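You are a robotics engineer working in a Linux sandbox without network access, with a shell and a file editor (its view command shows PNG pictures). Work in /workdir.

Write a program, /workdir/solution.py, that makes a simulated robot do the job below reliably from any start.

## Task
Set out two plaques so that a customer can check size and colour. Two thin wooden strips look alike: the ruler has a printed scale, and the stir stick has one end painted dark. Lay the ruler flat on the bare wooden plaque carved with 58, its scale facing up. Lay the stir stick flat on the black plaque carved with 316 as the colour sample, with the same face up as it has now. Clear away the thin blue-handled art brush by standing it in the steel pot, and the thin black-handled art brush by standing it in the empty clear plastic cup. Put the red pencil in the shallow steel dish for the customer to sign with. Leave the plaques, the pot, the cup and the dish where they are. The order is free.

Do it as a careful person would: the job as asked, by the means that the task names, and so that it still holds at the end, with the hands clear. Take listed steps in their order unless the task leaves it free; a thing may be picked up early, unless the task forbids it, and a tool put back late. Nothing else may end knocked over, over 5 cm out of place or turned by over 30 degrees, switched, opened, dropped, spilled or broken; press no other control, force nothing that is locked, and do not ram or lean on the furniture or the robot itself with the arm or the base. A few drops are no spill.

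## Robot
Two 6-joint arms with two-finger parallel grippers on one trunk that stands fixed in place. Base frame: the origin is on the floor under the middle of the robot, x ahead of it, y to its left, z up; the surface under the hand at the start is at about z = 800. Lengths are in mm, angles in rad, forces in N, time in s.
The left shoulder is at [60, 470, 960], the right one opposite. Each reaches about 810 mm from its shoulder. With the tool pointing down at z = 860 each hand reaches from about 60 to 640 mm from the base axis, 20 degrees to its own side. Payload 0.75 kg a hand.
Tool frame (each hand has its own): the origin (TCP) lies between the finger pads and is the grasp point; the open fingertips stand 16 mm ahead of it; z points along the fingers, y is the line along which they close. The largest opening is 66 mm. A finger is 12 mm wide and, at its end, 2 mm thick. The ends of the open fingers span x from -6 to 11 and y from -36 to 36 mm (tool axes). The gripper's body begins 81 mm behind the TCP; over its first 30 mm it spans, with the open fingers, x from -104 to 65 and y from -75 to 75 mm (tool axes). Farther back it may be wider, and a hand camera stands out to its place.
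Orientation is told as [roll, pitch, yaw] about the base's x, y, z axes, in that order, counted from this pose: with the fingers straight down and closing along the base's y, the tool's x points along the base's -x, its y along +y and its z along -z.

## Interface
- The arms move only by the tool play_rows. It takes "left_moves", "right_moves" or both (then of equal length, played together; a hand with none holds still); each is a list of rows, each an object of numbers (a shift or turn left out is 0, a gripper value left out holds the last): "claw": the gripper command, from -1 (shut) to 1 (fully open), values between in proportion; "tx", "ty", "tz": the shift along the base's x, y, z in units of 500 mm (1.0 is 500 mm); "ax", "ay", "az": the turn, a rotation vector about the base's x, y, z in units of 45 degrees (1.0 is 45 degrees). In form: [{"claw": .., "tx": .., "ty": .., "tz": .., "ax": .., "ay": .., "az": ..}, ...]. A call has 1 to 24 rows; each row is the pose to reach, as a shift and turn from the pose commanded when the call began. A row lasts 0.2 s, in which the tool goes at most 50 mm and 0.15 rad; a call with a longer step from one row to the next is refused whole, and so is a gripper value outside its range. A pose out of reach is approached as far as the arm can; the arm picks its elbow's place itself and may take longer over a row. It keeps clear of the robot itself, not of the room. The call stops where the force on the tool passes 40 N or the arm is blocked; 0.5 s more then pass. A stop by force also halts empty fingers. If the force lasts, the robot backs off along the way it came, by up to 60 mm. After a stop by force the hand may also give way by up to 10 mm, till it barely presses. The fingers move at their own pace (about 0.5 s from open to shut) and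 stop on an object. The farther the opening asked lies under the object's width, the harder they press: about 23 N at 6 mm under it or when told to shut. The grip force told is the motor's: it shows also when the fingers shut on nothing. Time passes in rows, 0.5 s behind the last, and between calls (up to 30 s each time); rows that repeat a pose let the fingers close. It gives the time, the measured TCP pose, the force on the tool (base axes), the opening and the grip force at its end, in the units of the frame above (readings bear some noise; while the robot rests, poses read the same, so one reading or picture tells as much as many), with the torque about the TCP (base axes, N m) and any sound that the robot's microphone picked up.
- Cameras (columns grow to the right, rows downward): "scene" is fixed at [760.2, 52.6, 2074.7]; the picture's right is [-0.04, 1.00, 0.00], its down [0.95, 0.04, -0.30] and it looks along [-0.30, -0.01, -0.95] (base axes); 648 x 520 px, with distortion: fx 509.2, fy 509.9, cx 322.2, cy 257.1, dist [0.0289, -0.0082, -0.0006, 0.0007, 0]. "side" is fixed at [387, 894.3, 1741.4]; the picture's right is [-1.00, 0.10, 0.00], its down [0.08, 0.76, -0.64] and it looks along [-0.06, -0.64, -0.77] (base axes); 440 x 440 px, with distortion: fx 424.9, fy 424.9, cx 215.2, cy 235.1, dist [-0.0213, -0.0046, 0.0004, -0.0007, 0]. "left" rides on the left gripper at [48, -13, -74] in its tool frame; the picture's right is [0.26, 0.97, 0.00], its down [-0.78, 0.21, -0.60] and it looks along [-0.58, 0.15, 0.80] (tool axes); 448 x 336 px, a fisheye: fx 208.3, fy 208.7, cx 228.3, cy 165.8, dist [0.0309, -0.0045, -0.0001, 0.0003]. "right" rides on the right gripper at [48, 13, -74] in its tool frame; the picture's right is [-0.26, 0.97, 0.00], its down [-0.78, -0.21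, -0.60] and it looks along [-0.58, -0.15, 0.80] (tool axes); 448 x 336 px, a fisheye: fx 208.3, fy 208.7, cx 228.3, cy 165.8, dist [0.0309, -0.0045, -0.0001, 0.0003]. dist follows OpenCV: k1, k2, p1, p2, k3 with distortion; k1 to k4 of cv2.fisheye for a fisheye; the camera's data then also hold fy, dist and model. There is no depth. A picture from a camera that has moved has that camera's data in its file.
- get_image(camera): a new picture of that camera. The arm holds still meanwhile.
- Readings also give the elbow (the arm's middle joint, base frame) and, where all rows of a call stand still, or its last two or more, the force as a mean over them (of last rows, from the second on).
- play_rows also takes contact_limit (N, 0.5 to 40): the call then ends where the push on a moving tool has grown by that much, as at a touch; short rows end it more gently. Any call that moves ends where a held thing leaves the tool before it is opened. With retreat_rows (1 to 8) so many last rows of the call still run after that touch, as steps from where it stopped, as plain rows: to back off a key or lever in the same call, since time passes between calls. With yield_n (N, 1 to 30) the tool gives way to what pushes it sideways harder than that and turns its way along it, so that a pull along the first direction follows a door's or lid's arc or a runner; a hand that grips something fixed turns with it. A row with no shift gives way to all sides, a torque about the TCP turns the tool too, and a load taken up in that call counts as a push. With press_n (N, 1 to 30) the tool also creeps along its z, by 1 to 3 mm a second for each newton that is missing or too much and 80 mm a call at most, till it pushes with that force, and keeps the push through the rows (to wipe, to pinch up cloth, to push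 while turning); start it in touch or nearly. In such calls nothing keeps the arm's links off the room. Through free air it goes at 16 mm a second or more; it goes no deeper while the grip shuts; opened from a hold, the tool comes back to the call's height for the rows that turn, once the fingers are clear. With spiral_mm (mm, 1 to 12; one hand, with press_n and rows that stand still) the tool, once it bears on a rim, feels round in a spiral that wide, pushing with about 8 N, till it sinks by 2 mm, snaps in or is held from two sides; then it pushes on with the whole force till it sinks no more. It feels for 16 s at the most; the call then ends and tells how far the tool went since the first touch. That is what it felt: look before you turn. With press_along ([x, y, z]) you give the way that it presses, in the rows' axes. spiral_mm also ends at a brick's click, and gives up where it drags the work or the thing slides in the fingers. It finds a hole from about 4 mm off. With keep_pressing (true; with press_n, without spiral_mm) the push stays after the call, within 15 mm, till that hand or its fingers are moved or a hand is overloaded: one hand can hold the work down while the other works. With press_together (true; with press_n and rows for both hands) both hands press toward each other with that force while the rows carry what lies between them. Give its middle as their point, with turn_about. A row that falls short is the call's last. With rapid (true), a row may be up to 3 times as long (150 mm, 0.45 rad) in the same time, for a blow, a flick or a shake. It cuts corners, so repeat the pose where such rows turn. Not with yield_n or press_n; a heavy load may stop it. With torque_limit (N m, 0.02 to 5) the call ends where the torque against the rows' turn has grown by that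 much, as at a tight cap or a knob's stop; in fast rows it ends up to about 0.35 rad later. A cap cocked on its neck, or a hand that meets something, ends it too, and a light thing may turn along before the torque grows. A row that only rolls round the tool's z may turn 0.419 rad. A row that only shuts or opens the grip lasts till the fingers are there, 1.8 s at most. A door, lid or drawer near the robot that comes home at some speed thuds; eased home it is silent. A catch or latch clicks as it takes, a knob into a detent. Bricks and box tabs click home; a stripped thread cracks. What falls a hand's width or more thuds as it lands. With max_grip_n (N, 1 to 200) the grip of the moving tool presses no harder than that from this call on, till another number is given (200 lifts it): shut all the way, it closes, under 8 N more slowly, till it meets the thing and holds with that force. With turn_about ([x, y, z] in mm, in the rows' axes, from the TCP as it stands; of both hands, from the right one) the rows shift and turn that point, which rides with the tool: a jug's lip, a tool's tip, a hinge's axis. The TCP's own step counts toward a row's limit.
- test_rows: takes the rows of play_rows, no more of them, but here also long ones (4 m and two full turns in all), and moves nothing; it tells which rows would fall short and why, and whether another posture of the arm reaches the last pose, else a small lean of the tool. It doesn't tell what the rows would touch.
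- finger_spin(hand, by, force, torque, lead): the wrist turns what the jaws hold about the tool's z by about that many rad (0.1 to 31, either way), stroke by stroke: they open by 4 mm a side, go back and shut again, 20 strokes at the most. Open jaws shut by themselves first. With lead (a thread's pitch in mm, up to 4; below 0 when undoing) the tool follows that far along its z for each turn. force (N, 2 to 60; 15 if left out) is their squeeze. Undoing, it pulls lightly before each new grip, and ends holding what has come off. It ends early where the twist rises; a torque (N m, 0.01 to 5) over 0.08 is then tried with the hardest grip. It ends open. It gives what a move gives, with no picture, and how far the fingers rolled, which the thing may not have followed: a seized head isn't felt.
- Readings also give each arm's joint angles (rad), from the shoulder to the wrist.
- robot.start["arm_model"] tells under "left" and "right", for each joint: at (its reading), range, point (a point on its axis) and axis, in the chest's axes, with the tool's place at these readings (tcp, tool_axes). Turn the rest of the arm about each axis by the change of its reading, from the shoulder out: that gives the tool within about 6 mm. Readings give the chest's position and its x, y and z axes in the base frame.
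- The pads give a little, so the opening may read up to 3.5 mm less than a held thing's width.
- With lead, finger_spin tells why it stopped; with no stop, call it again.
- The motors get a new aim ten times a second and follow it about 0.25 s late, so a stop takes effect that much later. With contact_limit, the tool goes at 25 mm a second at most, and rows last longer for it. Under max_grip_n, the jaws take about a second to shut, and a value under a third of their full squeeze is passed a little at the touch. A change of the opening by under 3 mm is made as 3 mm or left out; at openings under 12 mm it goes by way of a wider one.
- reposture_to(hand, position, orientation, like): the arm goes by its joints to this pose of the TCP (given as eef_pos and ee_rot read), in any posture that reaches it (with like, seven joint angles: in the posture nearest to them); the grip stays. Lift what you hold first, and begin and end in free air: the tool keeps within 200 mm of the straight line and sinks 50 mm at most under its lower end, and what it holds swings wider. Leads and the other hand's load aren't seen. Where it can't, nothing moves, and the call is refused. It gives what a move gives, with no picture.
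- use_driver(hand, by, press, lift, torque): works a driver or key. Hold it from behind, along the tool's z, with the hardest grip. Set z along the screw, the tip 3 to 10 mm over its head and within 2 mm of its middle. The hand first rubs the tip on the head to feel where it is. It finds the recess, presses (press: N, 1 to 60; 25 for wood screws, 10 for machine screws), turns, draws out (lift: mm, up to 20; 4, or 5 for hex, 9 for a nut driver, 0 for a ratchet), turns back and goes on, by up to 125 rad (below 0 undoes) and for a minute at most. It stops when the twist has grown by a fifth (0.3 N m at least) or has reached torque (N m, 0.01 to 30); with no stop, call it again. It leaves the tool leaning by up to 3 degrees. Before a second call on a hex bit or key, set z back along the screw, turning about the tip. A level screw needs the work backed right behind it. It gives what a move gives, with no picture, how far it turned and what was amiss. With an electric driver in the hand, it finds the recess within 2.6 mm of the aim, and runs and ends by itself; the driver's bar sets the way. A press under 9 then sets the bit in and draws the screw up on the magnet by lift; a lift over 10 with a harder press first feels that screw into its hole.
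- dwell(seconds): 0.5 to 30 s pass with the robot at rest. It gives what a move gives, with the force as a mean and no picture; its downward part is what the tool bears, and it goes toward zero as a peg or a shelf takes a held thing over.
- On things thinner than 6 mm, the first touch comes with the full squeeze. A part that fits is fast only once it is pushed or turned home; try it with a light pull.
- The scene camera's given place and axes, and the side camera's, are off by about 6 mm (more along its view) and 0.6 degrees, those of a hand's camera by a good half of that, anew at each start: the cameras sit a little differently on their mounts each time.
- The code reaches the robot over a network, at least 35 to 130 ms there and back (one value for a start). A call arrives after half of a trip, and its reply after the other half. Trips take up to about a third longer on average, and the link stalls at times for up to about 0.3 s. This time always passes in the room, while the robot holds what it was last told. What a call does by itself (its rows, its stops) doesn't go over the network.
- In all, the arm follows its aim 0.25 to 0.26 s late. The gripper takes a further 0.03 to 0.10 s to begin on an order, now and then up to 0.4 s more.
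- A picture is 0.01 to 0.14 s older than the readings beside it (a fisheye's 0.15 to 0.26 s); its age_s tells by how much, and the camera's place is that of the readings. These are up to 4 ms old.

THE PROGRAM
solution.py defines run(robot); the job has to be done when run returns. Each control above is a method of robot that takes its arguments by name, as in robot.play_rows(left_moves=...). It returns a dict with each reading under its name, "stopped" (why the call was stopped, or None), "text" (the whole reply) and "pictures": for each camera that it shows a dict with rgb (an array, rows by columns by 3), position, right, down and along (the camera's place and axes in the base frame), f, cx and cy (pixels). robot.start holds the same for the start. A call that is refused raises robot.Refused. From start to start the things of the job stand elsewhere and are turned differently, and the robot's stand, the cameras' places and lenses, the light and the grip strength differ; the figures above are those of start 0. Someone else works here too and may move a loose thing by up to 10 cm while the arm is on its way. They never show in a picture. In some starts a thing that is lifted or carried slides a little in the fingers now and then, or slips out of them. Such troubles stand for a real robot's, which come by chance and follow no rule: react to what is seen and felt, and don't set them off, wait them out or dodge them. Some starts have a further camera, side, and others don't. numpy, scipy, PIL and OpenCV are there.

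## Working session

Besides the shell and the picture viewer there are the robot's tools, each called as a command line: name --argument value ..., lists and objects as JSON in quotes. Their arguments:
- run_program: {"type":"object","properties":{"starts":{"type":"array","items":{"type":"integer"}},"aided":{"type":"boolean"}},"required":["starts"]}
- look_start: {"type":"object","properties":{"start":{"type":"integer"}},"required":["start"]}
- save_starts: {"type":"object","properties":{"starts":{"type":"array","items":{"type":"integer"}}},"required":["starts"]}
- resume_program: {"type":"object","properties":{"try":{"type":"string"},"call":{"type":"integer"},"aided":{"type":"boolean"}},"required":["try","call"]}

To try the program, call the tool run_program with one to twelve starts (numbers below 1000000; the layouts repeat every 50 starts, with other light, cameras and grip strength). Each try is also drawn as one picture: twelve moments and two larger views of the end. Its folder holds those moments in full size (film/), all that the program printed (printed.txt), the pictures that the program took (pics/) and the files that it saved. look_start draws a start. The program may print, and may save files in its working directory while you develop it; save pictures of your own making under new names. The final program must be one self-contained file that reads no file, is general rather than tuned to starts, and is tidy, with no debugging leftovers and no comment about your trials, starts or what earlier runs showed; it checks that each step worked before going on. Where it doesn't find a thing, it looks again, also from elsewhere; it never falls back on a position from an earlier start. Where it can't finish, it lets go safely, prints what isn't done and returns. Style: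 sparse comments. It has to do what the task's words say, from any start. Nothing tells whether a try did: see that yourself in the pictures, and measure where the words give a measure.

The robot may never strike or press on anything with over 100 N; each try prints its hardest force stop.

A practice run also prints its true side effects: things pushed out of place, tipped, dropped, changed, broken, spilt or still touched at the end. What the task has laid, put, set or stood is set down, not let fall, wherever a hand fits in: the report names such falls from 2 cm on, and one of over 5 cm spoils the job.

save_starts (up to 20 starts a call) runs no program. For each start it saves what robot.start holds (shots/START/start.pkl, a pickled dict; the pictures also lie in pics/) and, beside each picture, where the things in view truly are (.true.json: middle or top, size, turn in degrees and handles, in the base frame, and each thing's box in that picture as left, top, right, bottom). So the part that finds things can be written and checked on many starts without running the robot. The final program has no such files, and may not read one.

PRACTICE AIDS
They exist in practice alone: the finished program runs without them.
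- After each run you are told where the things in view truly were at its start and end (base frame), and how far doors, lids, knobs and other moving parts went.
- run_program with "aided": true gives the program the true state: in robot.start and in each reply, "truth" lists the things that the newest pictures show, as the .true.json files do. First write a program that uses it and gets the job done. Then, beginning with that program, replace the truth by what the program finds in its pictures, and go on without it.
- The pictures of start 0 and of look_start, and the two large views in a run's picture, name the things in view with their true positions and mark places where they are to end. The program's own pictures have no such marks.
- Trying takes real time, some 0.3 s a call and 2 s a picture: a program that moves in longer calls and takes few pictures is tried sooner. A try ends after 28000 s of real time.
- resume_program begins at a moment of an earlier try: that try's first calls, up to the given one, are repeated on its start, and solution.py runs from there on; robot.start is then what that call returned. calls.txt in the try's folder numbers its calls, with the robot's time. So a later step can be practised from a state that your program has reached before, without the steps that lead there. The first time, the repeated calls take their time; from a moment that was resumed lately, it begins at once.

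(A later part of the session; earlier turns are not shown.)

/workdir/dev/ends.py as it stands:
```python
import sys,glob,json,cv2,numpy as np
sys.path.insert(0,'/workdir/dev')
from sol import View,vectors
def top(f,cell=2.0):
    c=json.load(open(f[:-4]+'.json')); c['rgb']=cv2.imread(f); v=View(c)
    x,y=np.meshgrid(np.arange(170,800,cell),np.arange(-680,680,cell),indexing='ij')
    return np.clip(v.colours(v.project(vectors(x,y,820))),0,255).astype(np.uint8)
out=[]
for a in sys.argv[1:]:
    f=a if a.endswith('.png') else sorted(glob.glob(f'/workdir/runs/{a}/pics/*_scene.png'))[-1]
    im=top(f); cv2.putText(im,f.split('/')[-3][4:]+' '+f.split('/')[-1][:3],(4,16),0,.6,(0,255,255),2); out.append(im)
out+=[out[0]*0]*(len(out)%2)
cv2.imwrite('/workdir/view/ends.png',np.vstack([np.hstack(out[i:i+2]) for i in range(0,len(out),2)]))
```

View /workdir/view/ends.png

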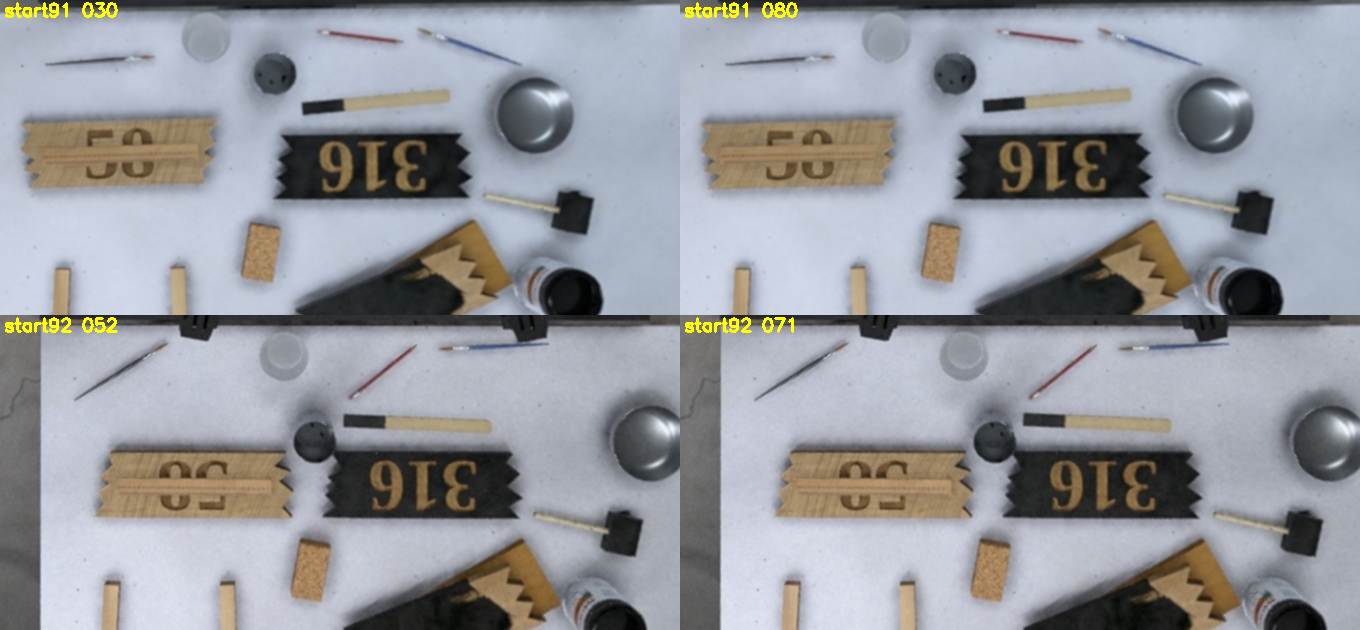

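View /workdir/runs/048_start3033/film.png

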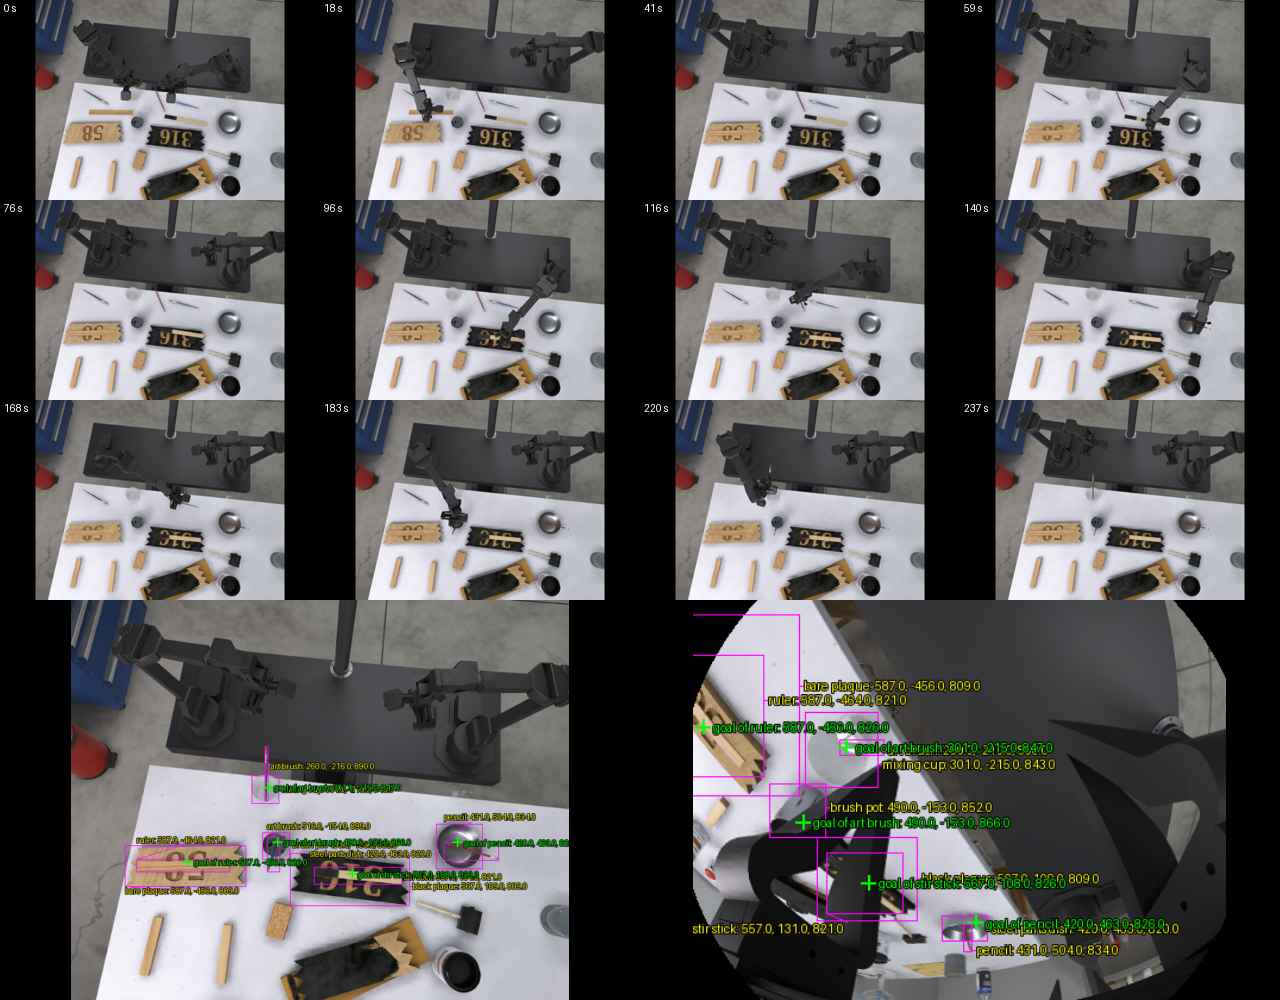

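```bash
cd /workdir; export OMP_NUM_THREADS=1; python dev/ends.py 048_start30{16,25,31,32,33,34,35,36,37,38,39,40}; ls -la view/ends.png; cmp solution.py runs/048_start3016/solution.py && echo identical
```

```text
-rw-r--r-- 1 agent agent 3262267 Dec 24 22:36 view/ends.png
identical
```

View /workdir/view/ends.png

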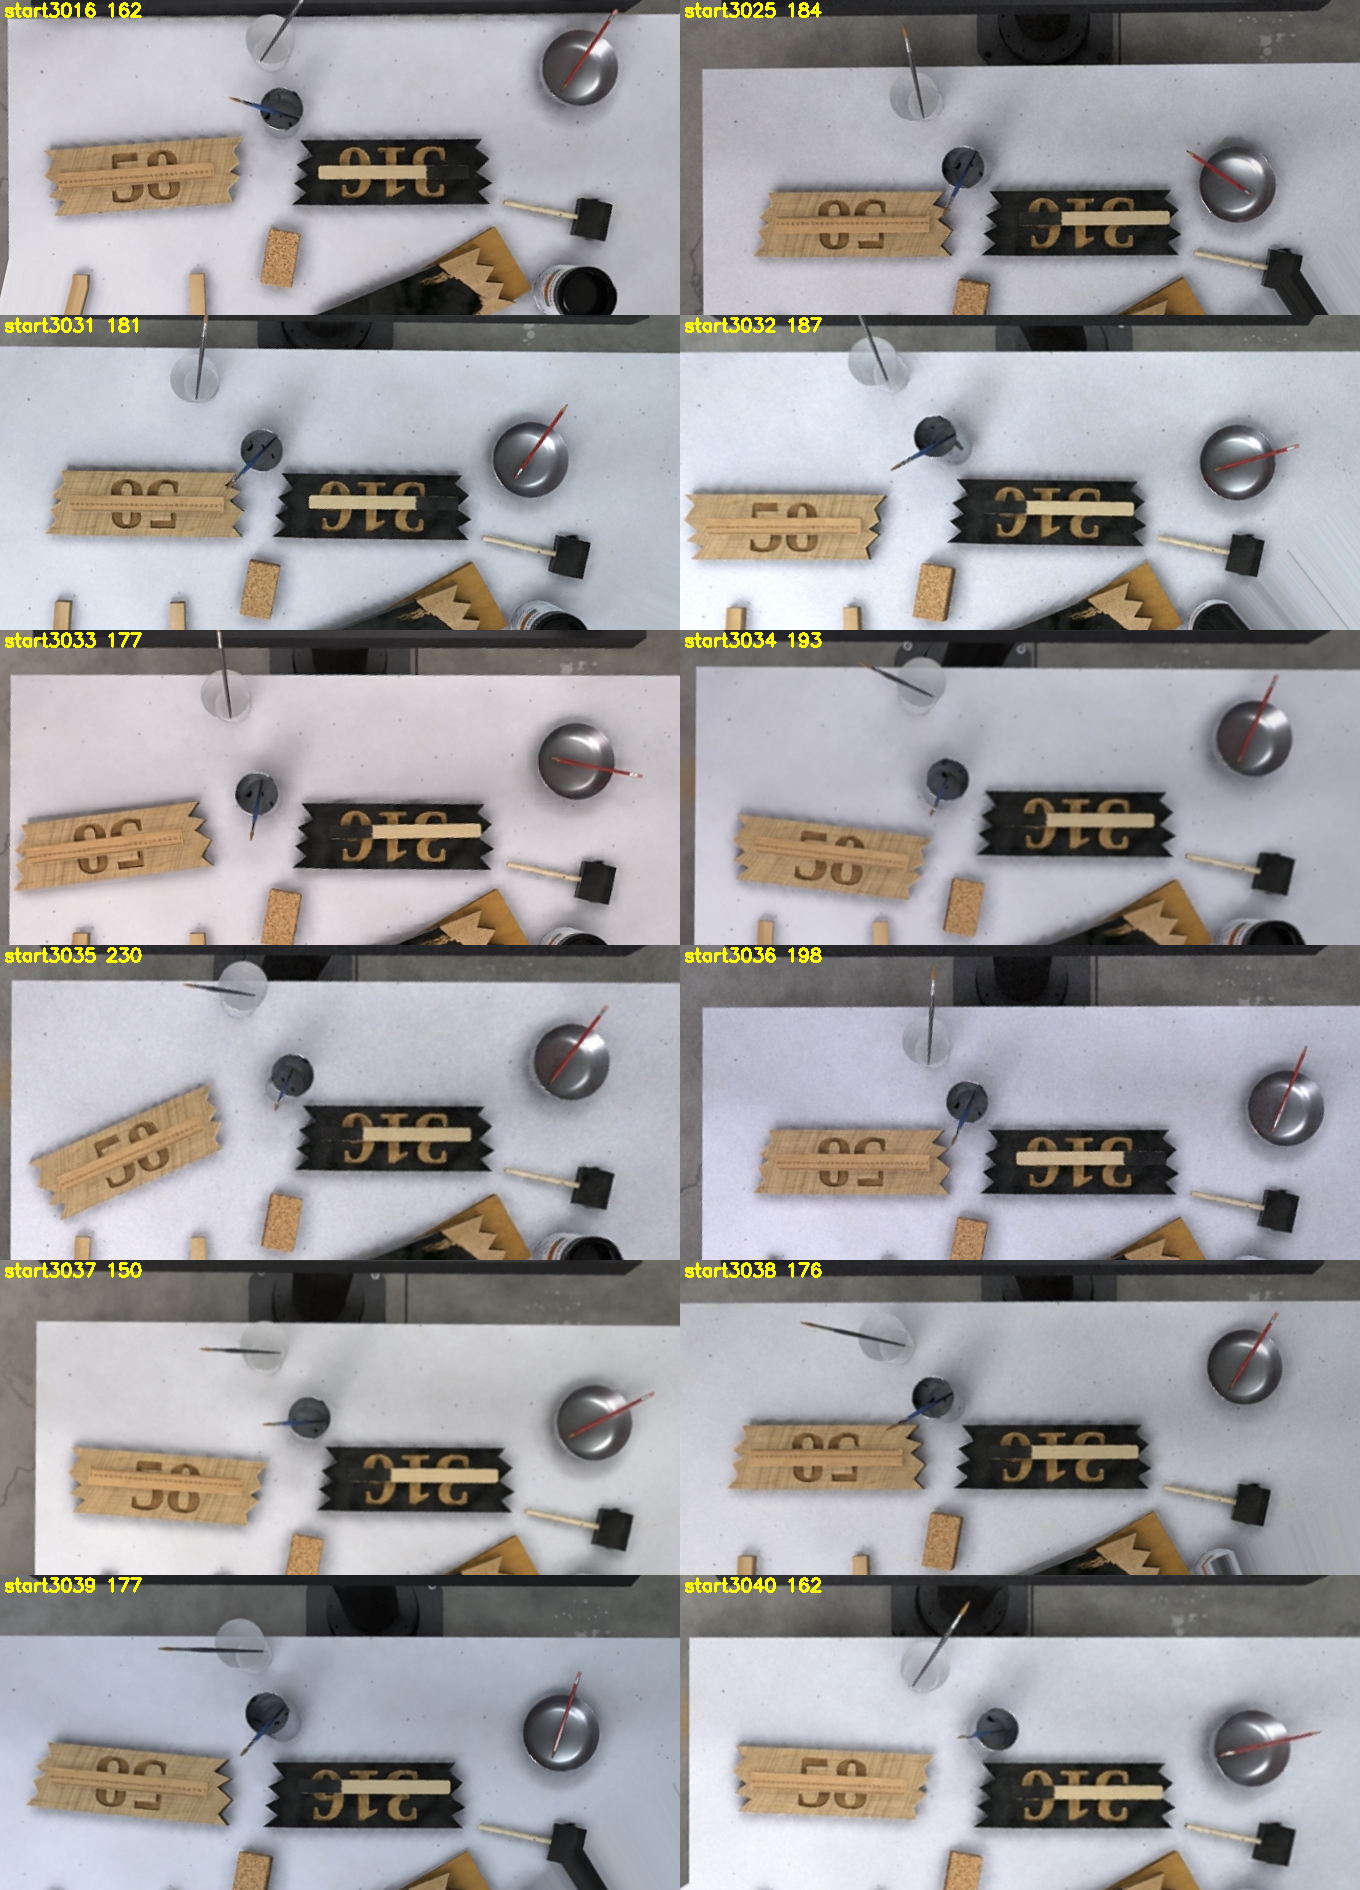

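run_program --starts '[3041,3042,3043,3044,3045,3046,3047,3048,3049,3000,3001,3009]'

```text
start 3041: the program ran to its end; ended at 288 s after 168 calls; force stops 1, the hardest at 40 N; side effects: none; picture: runs/049_start3041/film.png
truly, at the start (base frame, mm): ruler middle [370.0, -497.0, 801.0], turned -89.0 degrees; bare plaque middle [478.0, -447.0, 809.0], turned 91.0 degrees; stir stick middle [381.0, 71.0, 802.0], turned -86.0 degrees; black plaque middle [510.0, 61.0, 809.0], turned -90.0 degrees; art brush middle [272.0, 261.0, 805.0], turned -109.0 degrees; brush pot middle [330.0, -144.0, 852.0], turned 101.0 degrees; art brush middle [291.0, -486.0, 805.0], turned 93.0 degrees; mixing cup middle [258.0, -271.0, 843.0], turned 72.0 degrees; pencil middle [248.0, 39.0, 804.0], turned 82.0 degrees; steel parts dish middle [412.0, 372.0, 820.0], turned 101.0 degrees
truly, at the end (base frame, mm): ruler middle [479.0, -447.0, 822.0], turned -89.0 degrees; bare plaque middle [478.0, -447.0, 809.0], turned 91.0 degrees; stir stick middle [512.0, 77.0, 821.0], turned -90.0 degrees; black plaque middle [510.0, 61.0, 809.0], turned -90.0 degrees; art brush middle [333.0, -170.0, 899.0], turned -89.0 degrees; brush pot middle [330.0, -144.0, 852.0], turned 101.0 degrees; art brush middle [248.0, -231.0, 890.0], turned 105.0 degrees; mixing cup middle [258.0, -271.0, 843.0], turned 72.0 degrees; pencil middle [389.0, 395.0, 832.0], turned 135.0 degrees; steel parts dish middle [412.0, 372.0, 820.0], turned 101.0 degrees
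Trying again: the ruler is not where it was.
Trying again: the blue brush cannot be taken on as it lies in the fingers.

start 3042: the program ran to its end; ended at 198 s after 127 calls; force stops 0; side effects: none; picture: runs/049_start3042/film.png
truly, at the start (base frame, mm): ruler middle [370.0, -320.0, 801.0], turned -90.0 degrees; bare plaque middle [510.0, -300.0, 809.0], turned -90.0 degrees; stir stick middle [391.0, 151.0, 802.0], turned -93.0 degrees; black plaque middle [510.0, 161.0, 809.0], turned -90.0 degrees; art brush middle [232.0, 305.0, 805.0], turned -87.0 degrees; brush pot middle [400.0, -60.0, 852.0], turned -90.0 degrees; art brush middle [284.0, -449.0, 805.0], turned 122.0 degrees; mixing cup middle [243.0, -118.0, 843.0], turned -11.0 degrees; pencil middle [285.0, 80.0, 804.0], turned 129.0 degrees; steel parts dish middle [418.0, 603.0, 820.0], turned 121.0 degrees
truly, at the end (base frame, mm): ruler middle [509.0, -304.0, 821.0], turned -90.0 degrees; bare plaque middle [510.0, -300.0, 809.0], turned -90.0 degrees; stir stick middle [511.0, 164.0, 821.0], turned -90.0 degrees; black plaque middle [510.0, 161.0, 809.0], turned -90.0 degrees; art brush middle [400.0, -87.0, 899.0], turned -92.0 degrees; brush pot middle [400.0, -60.0, 852.0], turned -90.0 degrees; art brush middle [211.0, -93.0, 890.0], turned 145.0 degrees; mixing cup middle [244.0, -118.0, 843.0], turned -11.0 degrees; pencil middle [383.0, 584.0, 834.0], turned -150.0 degrees; steel parts dish middle [418.0, 603.0, 820.0], turned 121.0 degrees

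start 3043: the program ran to its end; ended at 253 s after 159 calls; force stops 0; side effects: none; picture: runs/049_start3043/film.png
truly, at the start (base frame, mm): ruler middle [370.0, -320.0, 801.0], turned -90.0 degrees; bare plaque middle [505.0, -349.0, 809.0], turned -78.0 degrees; stir stick middle [341.0, 244.0, 802.0], turned 68.0 degrees; black plaque middle [510.0, 160.0, 809.0], turned -90.0 degrees; art brush middle [215.0, 324.0, 805.0], turned -87.0 degrees; brush pot middle [374.0, -31.0, 852.0], turned 55.0 degrees; art brush middle [229.0, -444.0, 805.0], turned 85.0 degrees; mixing cup middle [264.0, -170.0, 843.0], turned 42.0 degrees; pencil middle [230.0, 109.0, 804.0], turned -88.0 degrees; steel parts dish middle [363.0, 520.0, 820.0], turned 33.0 degrees
truly, at the end (base frame, mm): ruler middle [504.0, -346.0, 821.0], turned -78.0 degrees; bare plaque middle [505.0, -349.0, 809.0], turned -78.0 degrees; stir stick middle [510.0, 167.0, 821.0], turned 90.0 degrees; black plaque middle [510.0, 160.0, 809.0], turned -90.0 degrees; art brush middle [370.0, -57.0, 899.0], turned -100.0 degrees; brush pot middle [374.0, -31.0, 852.0], turned 55.0 degrees; art brush middle [244.0, -134.0, 890.0], turned 119.0 degrees; mixing cup middle [264.0, -171.0, 843.0], turned 42.0 degrees; pencil middle [326.0, 532.0, 833.0], turned -16.0 degrees; steel parts dish middle [363.0, 520.0, 820.0], turned 33.0 degrees
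Trying again: the black brush has shifted in the fingers.

start 3044: the program ran to its end; ended at 223 s after 147 calls; force stops 0; side effects: none; picture: runs/049_start3044/film.png
truly, at the start (base frame, mm): ruler middle [420.0, -420.0, 801.0], turned -90.0 degrees; bare plaque middle [596.0, -433.0, 809.0], turned -68.0 degrees; stir stick middle [391.0, 67.0, 802.0], turned 84.0 degrees; black plaque middle [560.0, 60.0, 809.0], turned -90.0 degrees; art brush middle [295.0, 223.0, 805.0], turned -110.0 degrees; brush pot middle [450.0, -160.0, 852.0], turned -90.0 degrees; art brush middle [320.0, -512.0, 805.0], turned 132.0 degrees; mixing cup middle [303.0, -256.0, 843.0], turned 167.0 degrees; pencil middle [277.0, -3.0, 804.0], turned 91.0 degrees; steel parts dish middle [431.0, 438.0, 820.0], turned -168.0 degrees; wide foam brush head middle [658.0, 459.0, 812.0]; wide foam brush middle [640.0, 378.0, 808.0], turned 78.0 degrees; rinsing tub middle [625.0, 745.0, 847.0], turned -90.0 degrees
truly, at the end (base frame, mm): ruler middle [594.0, -431.0, 821.0], turned -68.0 degrees; bare plaque middle [596.0, -433.0, 809.0], turned -68.0 degrees; stir stick middle [551.0, 76.0, 821.0], turned 90.0 degrees; black plaque middle [560.0, 60.0, 809.0], turned -90.0 degrees; art brush middle [470.0, -177.0, 899.0], turned -42.0 degrees; brush pot middle [450.0, -160.0, 852.0], turned -90.0 degrees; art brush middle [263.0, -259.0, 891.0], turned 179.0 degrees; mixing cup middle [304.0, -256.0, 843.0], turned 167.0 degrees; pencil middle [400.0, 458.0, 833.0], turned 150.0 degrees; steel parts dish middle [431.0, 438.0, 820.0], turned -168.0 degrees

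start 3045: the program ran to its end; ended at 237 s after 151 calls; force stops 0; side effects: none; picture: runs/049_start3045/film.png
truly, at the start (base frame, mm): ruler middle [404.0, -449.0, 801.0], turned -93.0 degrees; bare plaque middle [603.0, -391.0, 809.0], turned 91.0 degrees; stir stick middle [428.0, 158.0, 802.0], turned 95.0 degrees; black plaque middle [536.0, 77.0, 809.0], turned 94.0 degrees; art brush middle [277.0, 241.0, 805.0], turned -109.0 degrees; brush pot middle [375.0, -64.0, 852.0], turned -22.0 degrees; art brush middle [283.0, -455.0, 805.0], turned 92.0 degrees; mixing cup middle [296.0, -219.0, 843.0], turned 50.0 degrees; pencil middle [306.0, 67.0, 804.0], turned 162.0 degrees; steel parts dish middle [479.0, 460.0, 820.0], turned -85.0 degrees
truly, at the end (base frame, mm): ruler middle [603.0, -386.0, 821.0], turned -90.0 degrees; bare plaque middle [603.0, -391.0, 809.0], turned 91.0 degrees; stir stick middle [526.0, 92.0, 821.0], turned 94.0 degrees; black plaque middle [536.0, 77.0, 809.0], turned 94.0 degrees; art brush middle [372.0, -90.0, 899.0], turned -91.0 degrees; brush pot middle [375.0, -64.0, 852.0], turned -22.0 degrees; art brush middle [271.0, -186.0, 890.0], turned 128.0 degrees; mixing cup middle [296.0, -219.0, 843.0], turned 50.0 degrees; pencil middle [450.0, 432.0, 834.0], turned -134.0 degrees; steel parts dish middle [479.0, 460.0, 820.0], turned -85.0 degrees
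Trying again: the ruler slipped out of the fingers.

start 3046: the program ran to its end; ended at 201 s after 136 calls; force stops 1, the hardest at 40 N; side effects: none; picture: runs/049_start3046/film.png
truly, at the start (base frame, mm): ruler middle [370.0, -370.0, 801.0], turned -90.0 degrees; bare plaque middle [545.0, -391.0, 809.0], turned -111.0 degrees; stir stick middle [375.0, 229.0, 802.0], turned 104.0 degrees; black plaque middle [510.0, 111.0, 809.0], turned -90.0 degrees; art brush middle [282.0, 206.0, 805.0], turned -88.0 degrees; brush pot middle [357.0, -60.0, 852.0], turned -160.0 degrees; art brush middle [255.0, -395.0, 805.0], turned -133.0 degrees; mixing cup middle [264.0, -208.0, 843.0], turned -33.0 degrees; pencil middle [247.0, 85.0, 804.0], turned -93.0 degrees; steel parts dish middle [401.0, 529.0, 820.0], turned -6.0 degrees
truly, at the end (base frame, mm): ruler middle [546.0, -391.0, 822.0], turned -111.0 degrees; bare plaque middle [545.0, -391.0, 809.0], turned -111.0 degrees; stir stick middle [502.0, 108.0, 821.0], turned 90.0 degrees; black plaque middle [510.0, 111.0, 809.0], turned -90.0 degrees; art brush middle [359.0, -86.0, 899.0], turned -89.0 degrees; brush pot middle [357.0, -60.0, 852.0], turned -160.0 degrees; art brush middle [273.0, -248.0, 891.0], turned -76.0 degrees; mixing cup middle [264.0, -207.0, 843.0], turned -33.0 degrees; pencil middle [375.0, 545.0, 832.0], turned -32.0 degrees; steel parts dish middle [401.0, 529.0, 820.0], turned -6.0 degrees

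start 3047: the program ran to its end; ended at 203 s after 138 calls; force stops 0; side effects: none; picture: runs/049_start3047/film.png
truly, at the start (base frame, mm): ruler middle [420.0, -420.0, 801.0], turned -90.0 degrees; bare plaque middle [639.0, -490.0, 809.0], turned 82.0 degrees; stir stick middle [450.0, 101.0, 802.0], turned -84.0 degrees; black plaque middle [560.0, 60.0, 809.0], turned -90.0 degrees; art brush middle [271.0, 235.0, 805.0], turned 94.0 degrees; brush pot middle [386.0, -121.0, 852.0], turned -110.0 degrees; art brush middle [354.0, -433.0, 805.0], turned 113.0 degrees; mixing cup middle [321.0, -239.0, 843.0], turned -9.0 degrees; pencil middle [320.0, 22.0, 804.0], turned 151.0 degrees; steel parts dish middle [454.0, 500.0, 820.0], turned 159.0 degrees
truly, at the end (base frame, mm): ruler middle [627.0, -493.0, 821.0], turned -98.0 degrees; bare plaque middle [639.0, -490.0, 809.0], turned 82.0 degrees; stir stick middle [552.0, 80.0, 821.0], turned -90.0 degrees; black plaque middle [560.0, 60.0, 809.0], turned -90.0 degrees; art brush middle [409.0, -134.0, 899.0], turned -30.0 degrees; brush pot middle [386.0, -121.0, 852.0], turned -110.0 degrees; art brush middle [280.0, -239.0, 890.0], turned 179.0 degrees; mixing cup middle [322.0, -239.0, 843.0], turned -9.0 degrees; pencil middle [420.0, 481.0, 834.0], turned -149.0 degrees; steel parts dish middle [454.0, 500.0, 820.0], turned 159.0 degrees

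start 3048: the program ran to its end; ended at 236 s after 149 calls; force stops 1, the hardest at 40 N; side effects: none; picture: runs/049_start3048/film.png
truly, at the start (base frame, mm): ruler middle [420.0, -370.0, 801.0], turned -90.0 degrees; bare plaque middle [560.0, -350.0, 809.0], turned -90.0 degrees; stir stick middle [420.0, 140.0, 802.0], turned -90.0 degrees; black plaque middle [560.0, 111.0, 809.0], turned -90.0 degrees; art brush middle [308.0, 286.0, 805.0], turned -115.0 degrees; brush pot middle [404.0, -74.0, 852.0], turned 71.0 degrees; art brush middle [333.0, -465.0, 805.0], turned 98.0 degrees; mixing cup middle [306.0, -193.0, 843.0], turned -99.0 degrees; pencil middle [319.0, 97.0, 804.0], turned 55.0 degrees; steel parts dish middle [460.0, 415.0, 820.0], turned -177.0 degrees
truly, at the end (base frame, mm): ruler middle [560.0, -351.0, 821.0], turned -90.0 degrees; bare plaque middle [560.0, -350.0, 809.0], turned -90.0 degrees; stir stick middle [560.0, 124.0, 821.0], turned -90.0 degrees; black plaque middle [560.0, 111.0, 809.0], turned -90.0 degrees; art brush middle [405.0, -100.0, 899.0], turned -88.0 degrees; brush pot middle [404.0, -74.0, 852.0], turned 71.0 degrees; art brush middle [319.0, -232.0, 890.0], turned -72.0 degrees; mixing cup middle [306.0, -193.0, 843.0], turned -99.0 degrees; pencil middle [469.0, 453.0, 834.0], turned 75.0 degrees; steel parts dish middle [460.0, 415.0, 820.0], turned -177.0 degrees
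Trying again: the ruler slipped out of the fingers.

start 3049: the program ran to its end; ended at 208 s after 142 calls; force stops 0; side effects: none; picture: runs/049_start3049/film.png
truly, at the start (base frame, mm): ruler middle [416.0, -385.0, 801.0], turned 82.0 degrees; bare plaque middle [560.0, -400.0, 809.0], turned -90.0 degrees; stir stick middle [461.0, 61.0, 802.0], turned -92.0 degrees; black plaque middle [560.0, 60.0, 809.0], turned -90.0 degrees; art brush middle [341.0, 250.0, 805.0], turned -134.0 degrees; brush pot middle [379.0, -71.0, 852.0], turned -35.0 degrees; art brush middle [290.0, -447.0, 805.0], turned 123.0 degrees; mixing cup middle [290.0, -244.0, 843.0], turned 120.0 degrees; pencil middle [269.0, -58.0, 804.0], turned 69.0 degrees; steel parts dish middle [449.0, 427.0, 820.0], turned -3.0 degrees
truly, at the end (base frame, mm): ruler middle [560.0, -399.0, 821.0], turned 90.0 degrees; bare plaque middle [560.0, -400.0, 809.0], turned -90.0 degrees; stir stick middle [552.0, 82.0, 821.0], turned -90.0 degrees; black plaque middle [560.0, 60.0, 809.0], turned -90.0 degrees; art brush middle [381.0, -97.0, 899.0], turned -86.0 degrees; brush pot middle [379.0, -71.0, 852.0], turned -35.0 degrees; art brush middle [250.0, -234.0, 890.0], turned 165.0 degrees; mixing cup middle [290.0, -244.0, 843.0], turned 120.0 degrees; pencil middle [428.0, 461.0, 834.0], turned 120.0 degrees; steel parts dish middle [449.0, 427.0, 820.0], turned -3.0 degrees

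start 3000: the program ran to its end; ended at 227 s after 151 calls; force stops 0; side effects: stir stick tipped; picture: runs/049_start3000/film.png
truly, at the start (base frame, mm): ruler middle [437.0, -365.0, 801.0], turned -98.0 degrees; bare plaque middle [672.0, -346.0, 809.0], turned -94.0 degrees; stir stick middle [470.0, 190.0, 802.0], turned -90.0 degrees; black plaque middle [610.0, 160.0, 809.0], turned -90.0 degrees; art brush middle [410.0, 179.0, 805.0], turned 110.0 degrees; brush pot middle [466.0, -4.0, 852.0], turned 87.0 degrees; art brush middle [333.0, -352.0, 805.0], turned -101.0 degrees; mixing cup middle [348.0, -134.0, 843.0], turned -67.0 degrees; pencil middle [320.0, 133.0, 804.0], turned 72.0 degrees; steel parts dish middle [372.0, 522.0, 820.0], turned 50.0 degrees
truly, at the end (base frame, mm): ruler middle [660.0, -350.0, 821.0], turned -94.0 degrees; bare plaque middle [672.0, -346.0, 809.0], turned -94.0 degrees; stir stick middle [600.0, 176.0, 821.0], turned -90.0 degrees; black plaque middle [608.0, 161.0, 809.0], turned -90.0 degrees; art brush middle [491.0, -12.0, 899.0], turned -17.0 degrees; brush pot middle [466.0, -4.0, 852.0], turned 87.0 degrees; art brush middle [361.0, -173.0, 890.0], turned -73.0 degrees; mixing cup middle [348.0, -134.0, 843.0], turned -67.0 degrees; pencil middle [357.0, 552.0, 833.0], turned 120.0 degrees; steel parts dish middle [372.0, 522.0, 820.0], turned 50.0 degrees
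truly, parts that move: right table drawer slides from 0 (shut) to 320 (open) mm: 0 at the start, 0 to 0 on the way, 0 at the end; middle table drawer slides from 0 (shut) to 320 (open) mm: 0 at the start, 0 to 0 on the way, 0 at the end
Trying again: the stir stick slipped out of the fingers.

start 3001: the program ran to its end; ended at 193 s after 129 calls; force stops 0; side effects: none; picture: runs/049_start3001/film.png
truly, at the start (base frame, mm): ruler middle [392.0, -379.0, 801.0], turned -91.0 degrees; bare plaque middle [625.0, -351.0, 809.0], turned 80.0 degrees; stir stick middle [436.0, 154.0, 802.0], turned -92.0 degrees; black plaque middle [560.0, 160.0, 809.0], turned -90.0 degrees; art brush middle [274.0, 302.0, 805.0], turned 100.0 degrees; brush pot middle [437.0, -78.0, 852.0], turned 82.0 degrees; art brush middle [285.0, -327.0, 805.0], turned -113.0 degrees; mixing cup middle [309.0, -94.0, 843.0], turned 126.0 degrees; pencil middle [306.0, 145.0, 804.0], turned 0.0 degrees; steel parts dish middle [430.0, 591.0, 820.0], turned 45.0 degrees
truly, at the end (base frame, mm): ruler middle [626.0, -353.0, 821.0], turned -100.0 degrees; bare plaque middle [625.0, -351.0, 809.0], turned 80.0 degrees; stir stick middle [550.0, 158.0, 821.0], turned -90.0 degrees; black plaque middle [560.0, 160.0, 809.0], turned -90.0 degrees; art brush middle [436.0, -104.0, 899.0], turned -90.0 degrees; brush pot middle [437.0, -78.0, 852.0], turned 82.0 degrees; art brush middle [333.0, -127.0, 890.0], turned -55.0 degrees; mixing cup middle [309.0, -93.0, 843.0], turned 126.0 degrees; pencil middle [420.0, 552.0, 834.0], turned 75.0 degrees; steel parts dish middle [430.0, 591.0, 820.0], turned 45.0 degrees

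start 3009: the program ran to its end; ended at 225 s after 144 calls; force stops 1, the hardest at 42 N; side effects: none; picture: runs/049_start3009/film.png
truly, at the start (base frame, mm): ruler middle [517.0, -290.0, 801.0], turned -105.0 degrees; bare plaque middle [711.0, -324.0, 809.0], turned -86.0 degrees; stir stick middle [470.0, 190.0, 802.0], turned -90.0 degrees; black plaque middle [610.0, 161.0, 809.0], turned -90.0 degrees; art brush middle [386.0, 299.0, 805.0], turned 116.0 degrees; brush pot middle [478.0, -22.0, 852.0], turned -164.0 degrees; art brush middle [348.0, -350.0, 805.0], turned 123.0 degrees; mixing cup middle [383.0, -170.0, 843.0], turned -57.0 degrees; pencil middle [323.0, 96.0, 804.0], turned 75.0 degrees; steel parts dish middle [383.0, 523.0, 820.0], turned 106.0 degrees
truly, at the end (base frame, mm): ruler middle [682.0, -328.0, 821.0], turned -85.0 degrees; bare plaque middle [711.0, -324.0, 809.0], turned -86.0 degrees; stir stick middle [598.0, 179.0, 821.0], turned 90.0 degrees; black plaque middle [610.0, 161.0, 809.0], turned -90.0 degrees; art brush middle [504.0, -28.0, 899.0], turned -12.0 degrees; brush pot middle [478.0, -22.0, 852.0], turned -164.0 degrees; art brush middle [343.0, -161.0, 890.0], turned 167.0 degrees; mixing cup middle [384.0, -170.0, 843.0], turned -57.0 degrees; pencil middle [362.0, 555.0, 834.0], turned 120.0 degrees; steel parts dish middle [383.0, 523.0, 820.0], turned 106.0 degrees
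truly, parts that move: right table drawer slides from 0 (shut) to 320 (open) mm: 0 at the start, 0 to 0 on the way, 0 at the end; middle table drawer slides from 0 (shut) to 320 (open) mm: 0 at the start, 0 to 0 on the way, 0 at the end
```

View /workdir/runs/049_start3000/film.png

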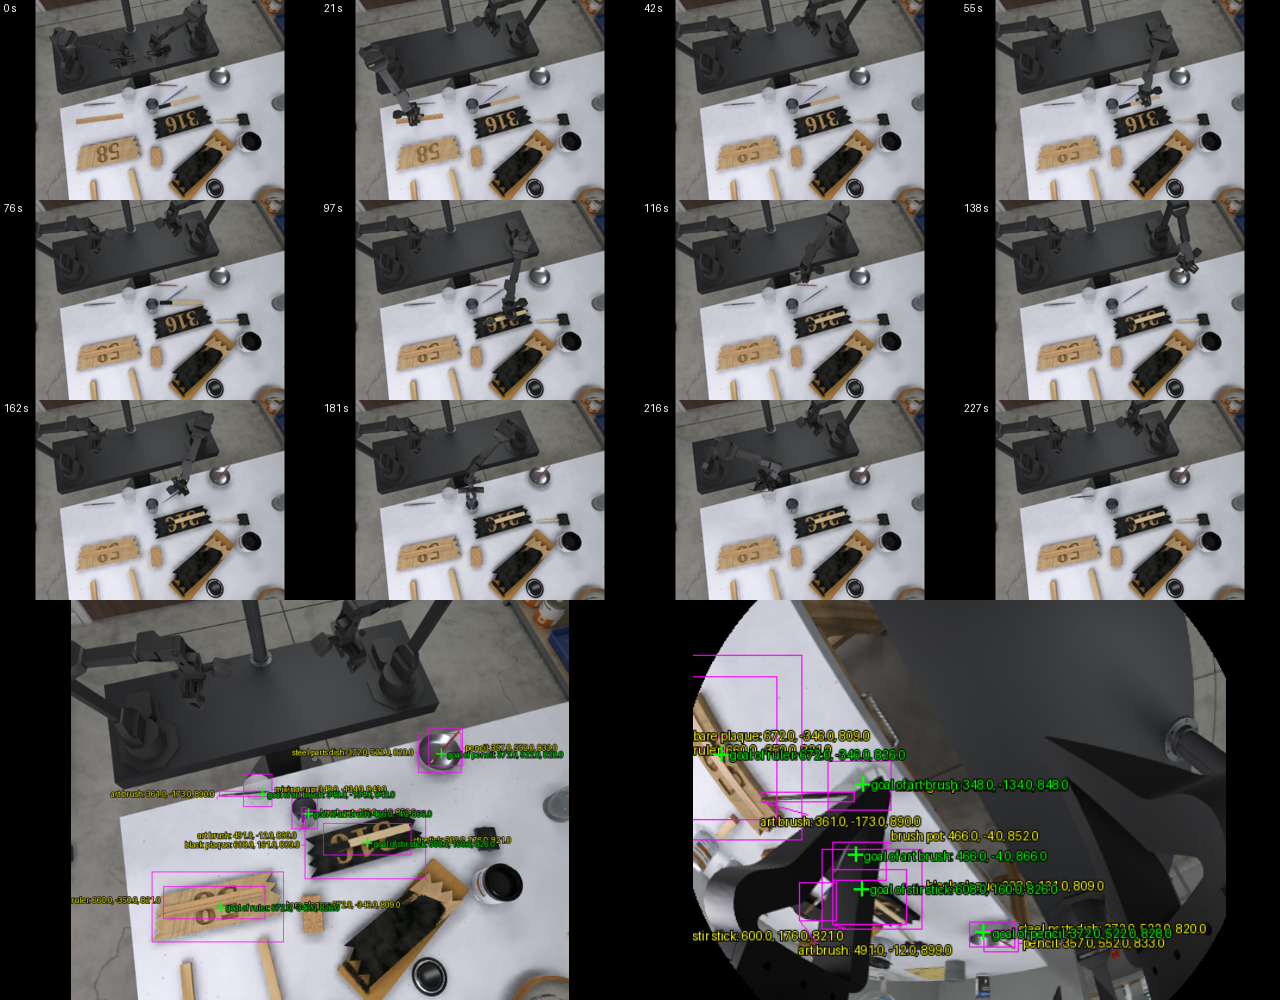

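```bash
cd /workdir; sed -n 25,85p runs/049_start3000/calls.txt | cut -c1-220; ls runs/049_start3000/pics | grep png | sed -n 1,45p | tr '\n' ' '; cat dev/m.py
```

```text
25 43.1 s play_rows
26 43.1 s get_image
27 49.3 s play_rows
28 50.1 s play_rows
29 50.1 s get_image
30 51.7 s play_rows
31 51.8 s get_image
32 53.8 s play_rows
33 55.0 s play_rows
34 55.0 s get_image
35 56.3 s play_rows
36 57.2 s play_rows
37 57.3 s get_image
38 59.1 s play_rows
39 60.7 s play_rows
40 62.0 s play_rows
41 64.2 s play_rows
42 64.2 s get_image
43 67.7 s play_rows
44 70.2 s play_rows
45 75.7 s play_rows
46 76.4 s play_rows
47 76.5 s get_image
48 82.7 s play_rows
49 82.8 s get_image
50 84.9 s play_rows
51 86.0 s play_rows
52 87.0 s play_rows
53 87.0 s get_image
54 88.9 s play_rows
55 90.3 s play_rows
56 91.6 s play_rows
57 93.0 s play_rows
58 95.1 s play_rows
59 95.2 s get_image
60 97.2 s play_rows
61 97.2 s get_image
62 97.5 s get_image
63 98.7 s play_rows
64 99.7 s play_rows
65 101.1 s play_rows
66 103.4 s play_rows
67 108.8 s play_rows
68 109.6 s play_rows
69 109.6 s get_image
70 116.0 s play_rows
71 116.1 s get_image
72 118.3 s play_rows
73 119.5 s play_rows
74 119.5 s get_image
75 120.7 s play_rows
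76 120.8 s get_image
77 122.7 s play_rows
78 124.1 s play_rows
79 125.4 s play_rows
80 127.4 s play_rows
81 127.4 s get_image
82 130.2 s play_rows
83 134.6 s play_rows
84 134.7 s get_image
85 137.3 s play_rows
000_left.png 000_right.png 000_scene.png 000_side.png 004_scene.png 008_right.png 010_right.png 014_right.png 020_right.png 022_right.png 023_scene.png 032_scene.png 036_left.png 038_left.png 042_left.png 045_left.png 051_left.png 058_scene.png 061_left.png 065_left.png 073_left.png 075_left.png 076_scene.png 085_scene.png 088_left.png 091_left.png 093_left.png 099_left.png 103_left.png 106_left.png 107_scene.png 109_left.png 110_scene.png 119_scene.png 121_left.png 124_left.png 130_left.png 135_left.png 137_left.png 138_scene.png 140_left.png 141_scene.png 149_scene.png 151_right.png 154_right.png import pickle,sys,cv2,numpy as np
st,calls,ims=pickle.load(open('/workdir/runs/'+sys.argv[1]+'/calls.pkl','rb')); out=[]
W=int(sys.argv[2])
for a in sys.argv[3:]:
    raw=a.endswith('r'); i=int(a.rstrip('r'))
    im=list(calls[i-1][2]['pictures'].values())[0]['rgb'][...,::-1] if raw or i not in ims else cv2.imdecode(ims[i],1)
    im=cv2.resize(im,(W,W*3//4),interpolation=cv2.INTER_AREA if im.shape[1]>W else cv2.INTER_CUBIC); cv2.putText(im,a,(4,16),0,.6,(0,255,255),2); out.append(im)
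n=max(1,1344//W); out+=[out[0]*0]*(-len(out)%n)
cv2.imwrite('/workdir/view/h.png',np.vstack([np.hstack(out[i:i+n]) for i in range(0,len(out),n)]))
```

```bash
cd /workdir; python - <<'E'
import cv2,numpy as np
d='runs/049_start3000/pics/'
fs=['038_left','042_left','045_left','051_left','061_left','065_left','073_left','075_left']
out=[]
for f in fs:
    im=cv2.imread(d+f+'.png'); im=cv2.resize(im,None,fx=1.5,fy=1.5,interpolation=cv2.INTER_CUBIC); cv2.putText(im,f,(4,18),0,.6,(0,255,255),2); out.append(im)
cv2.imwrite('view/h.png',np.vstack([np.hstack(out[i:i+2]) for i in range(0,8,2)]))
E
```

```text
(no output)
```

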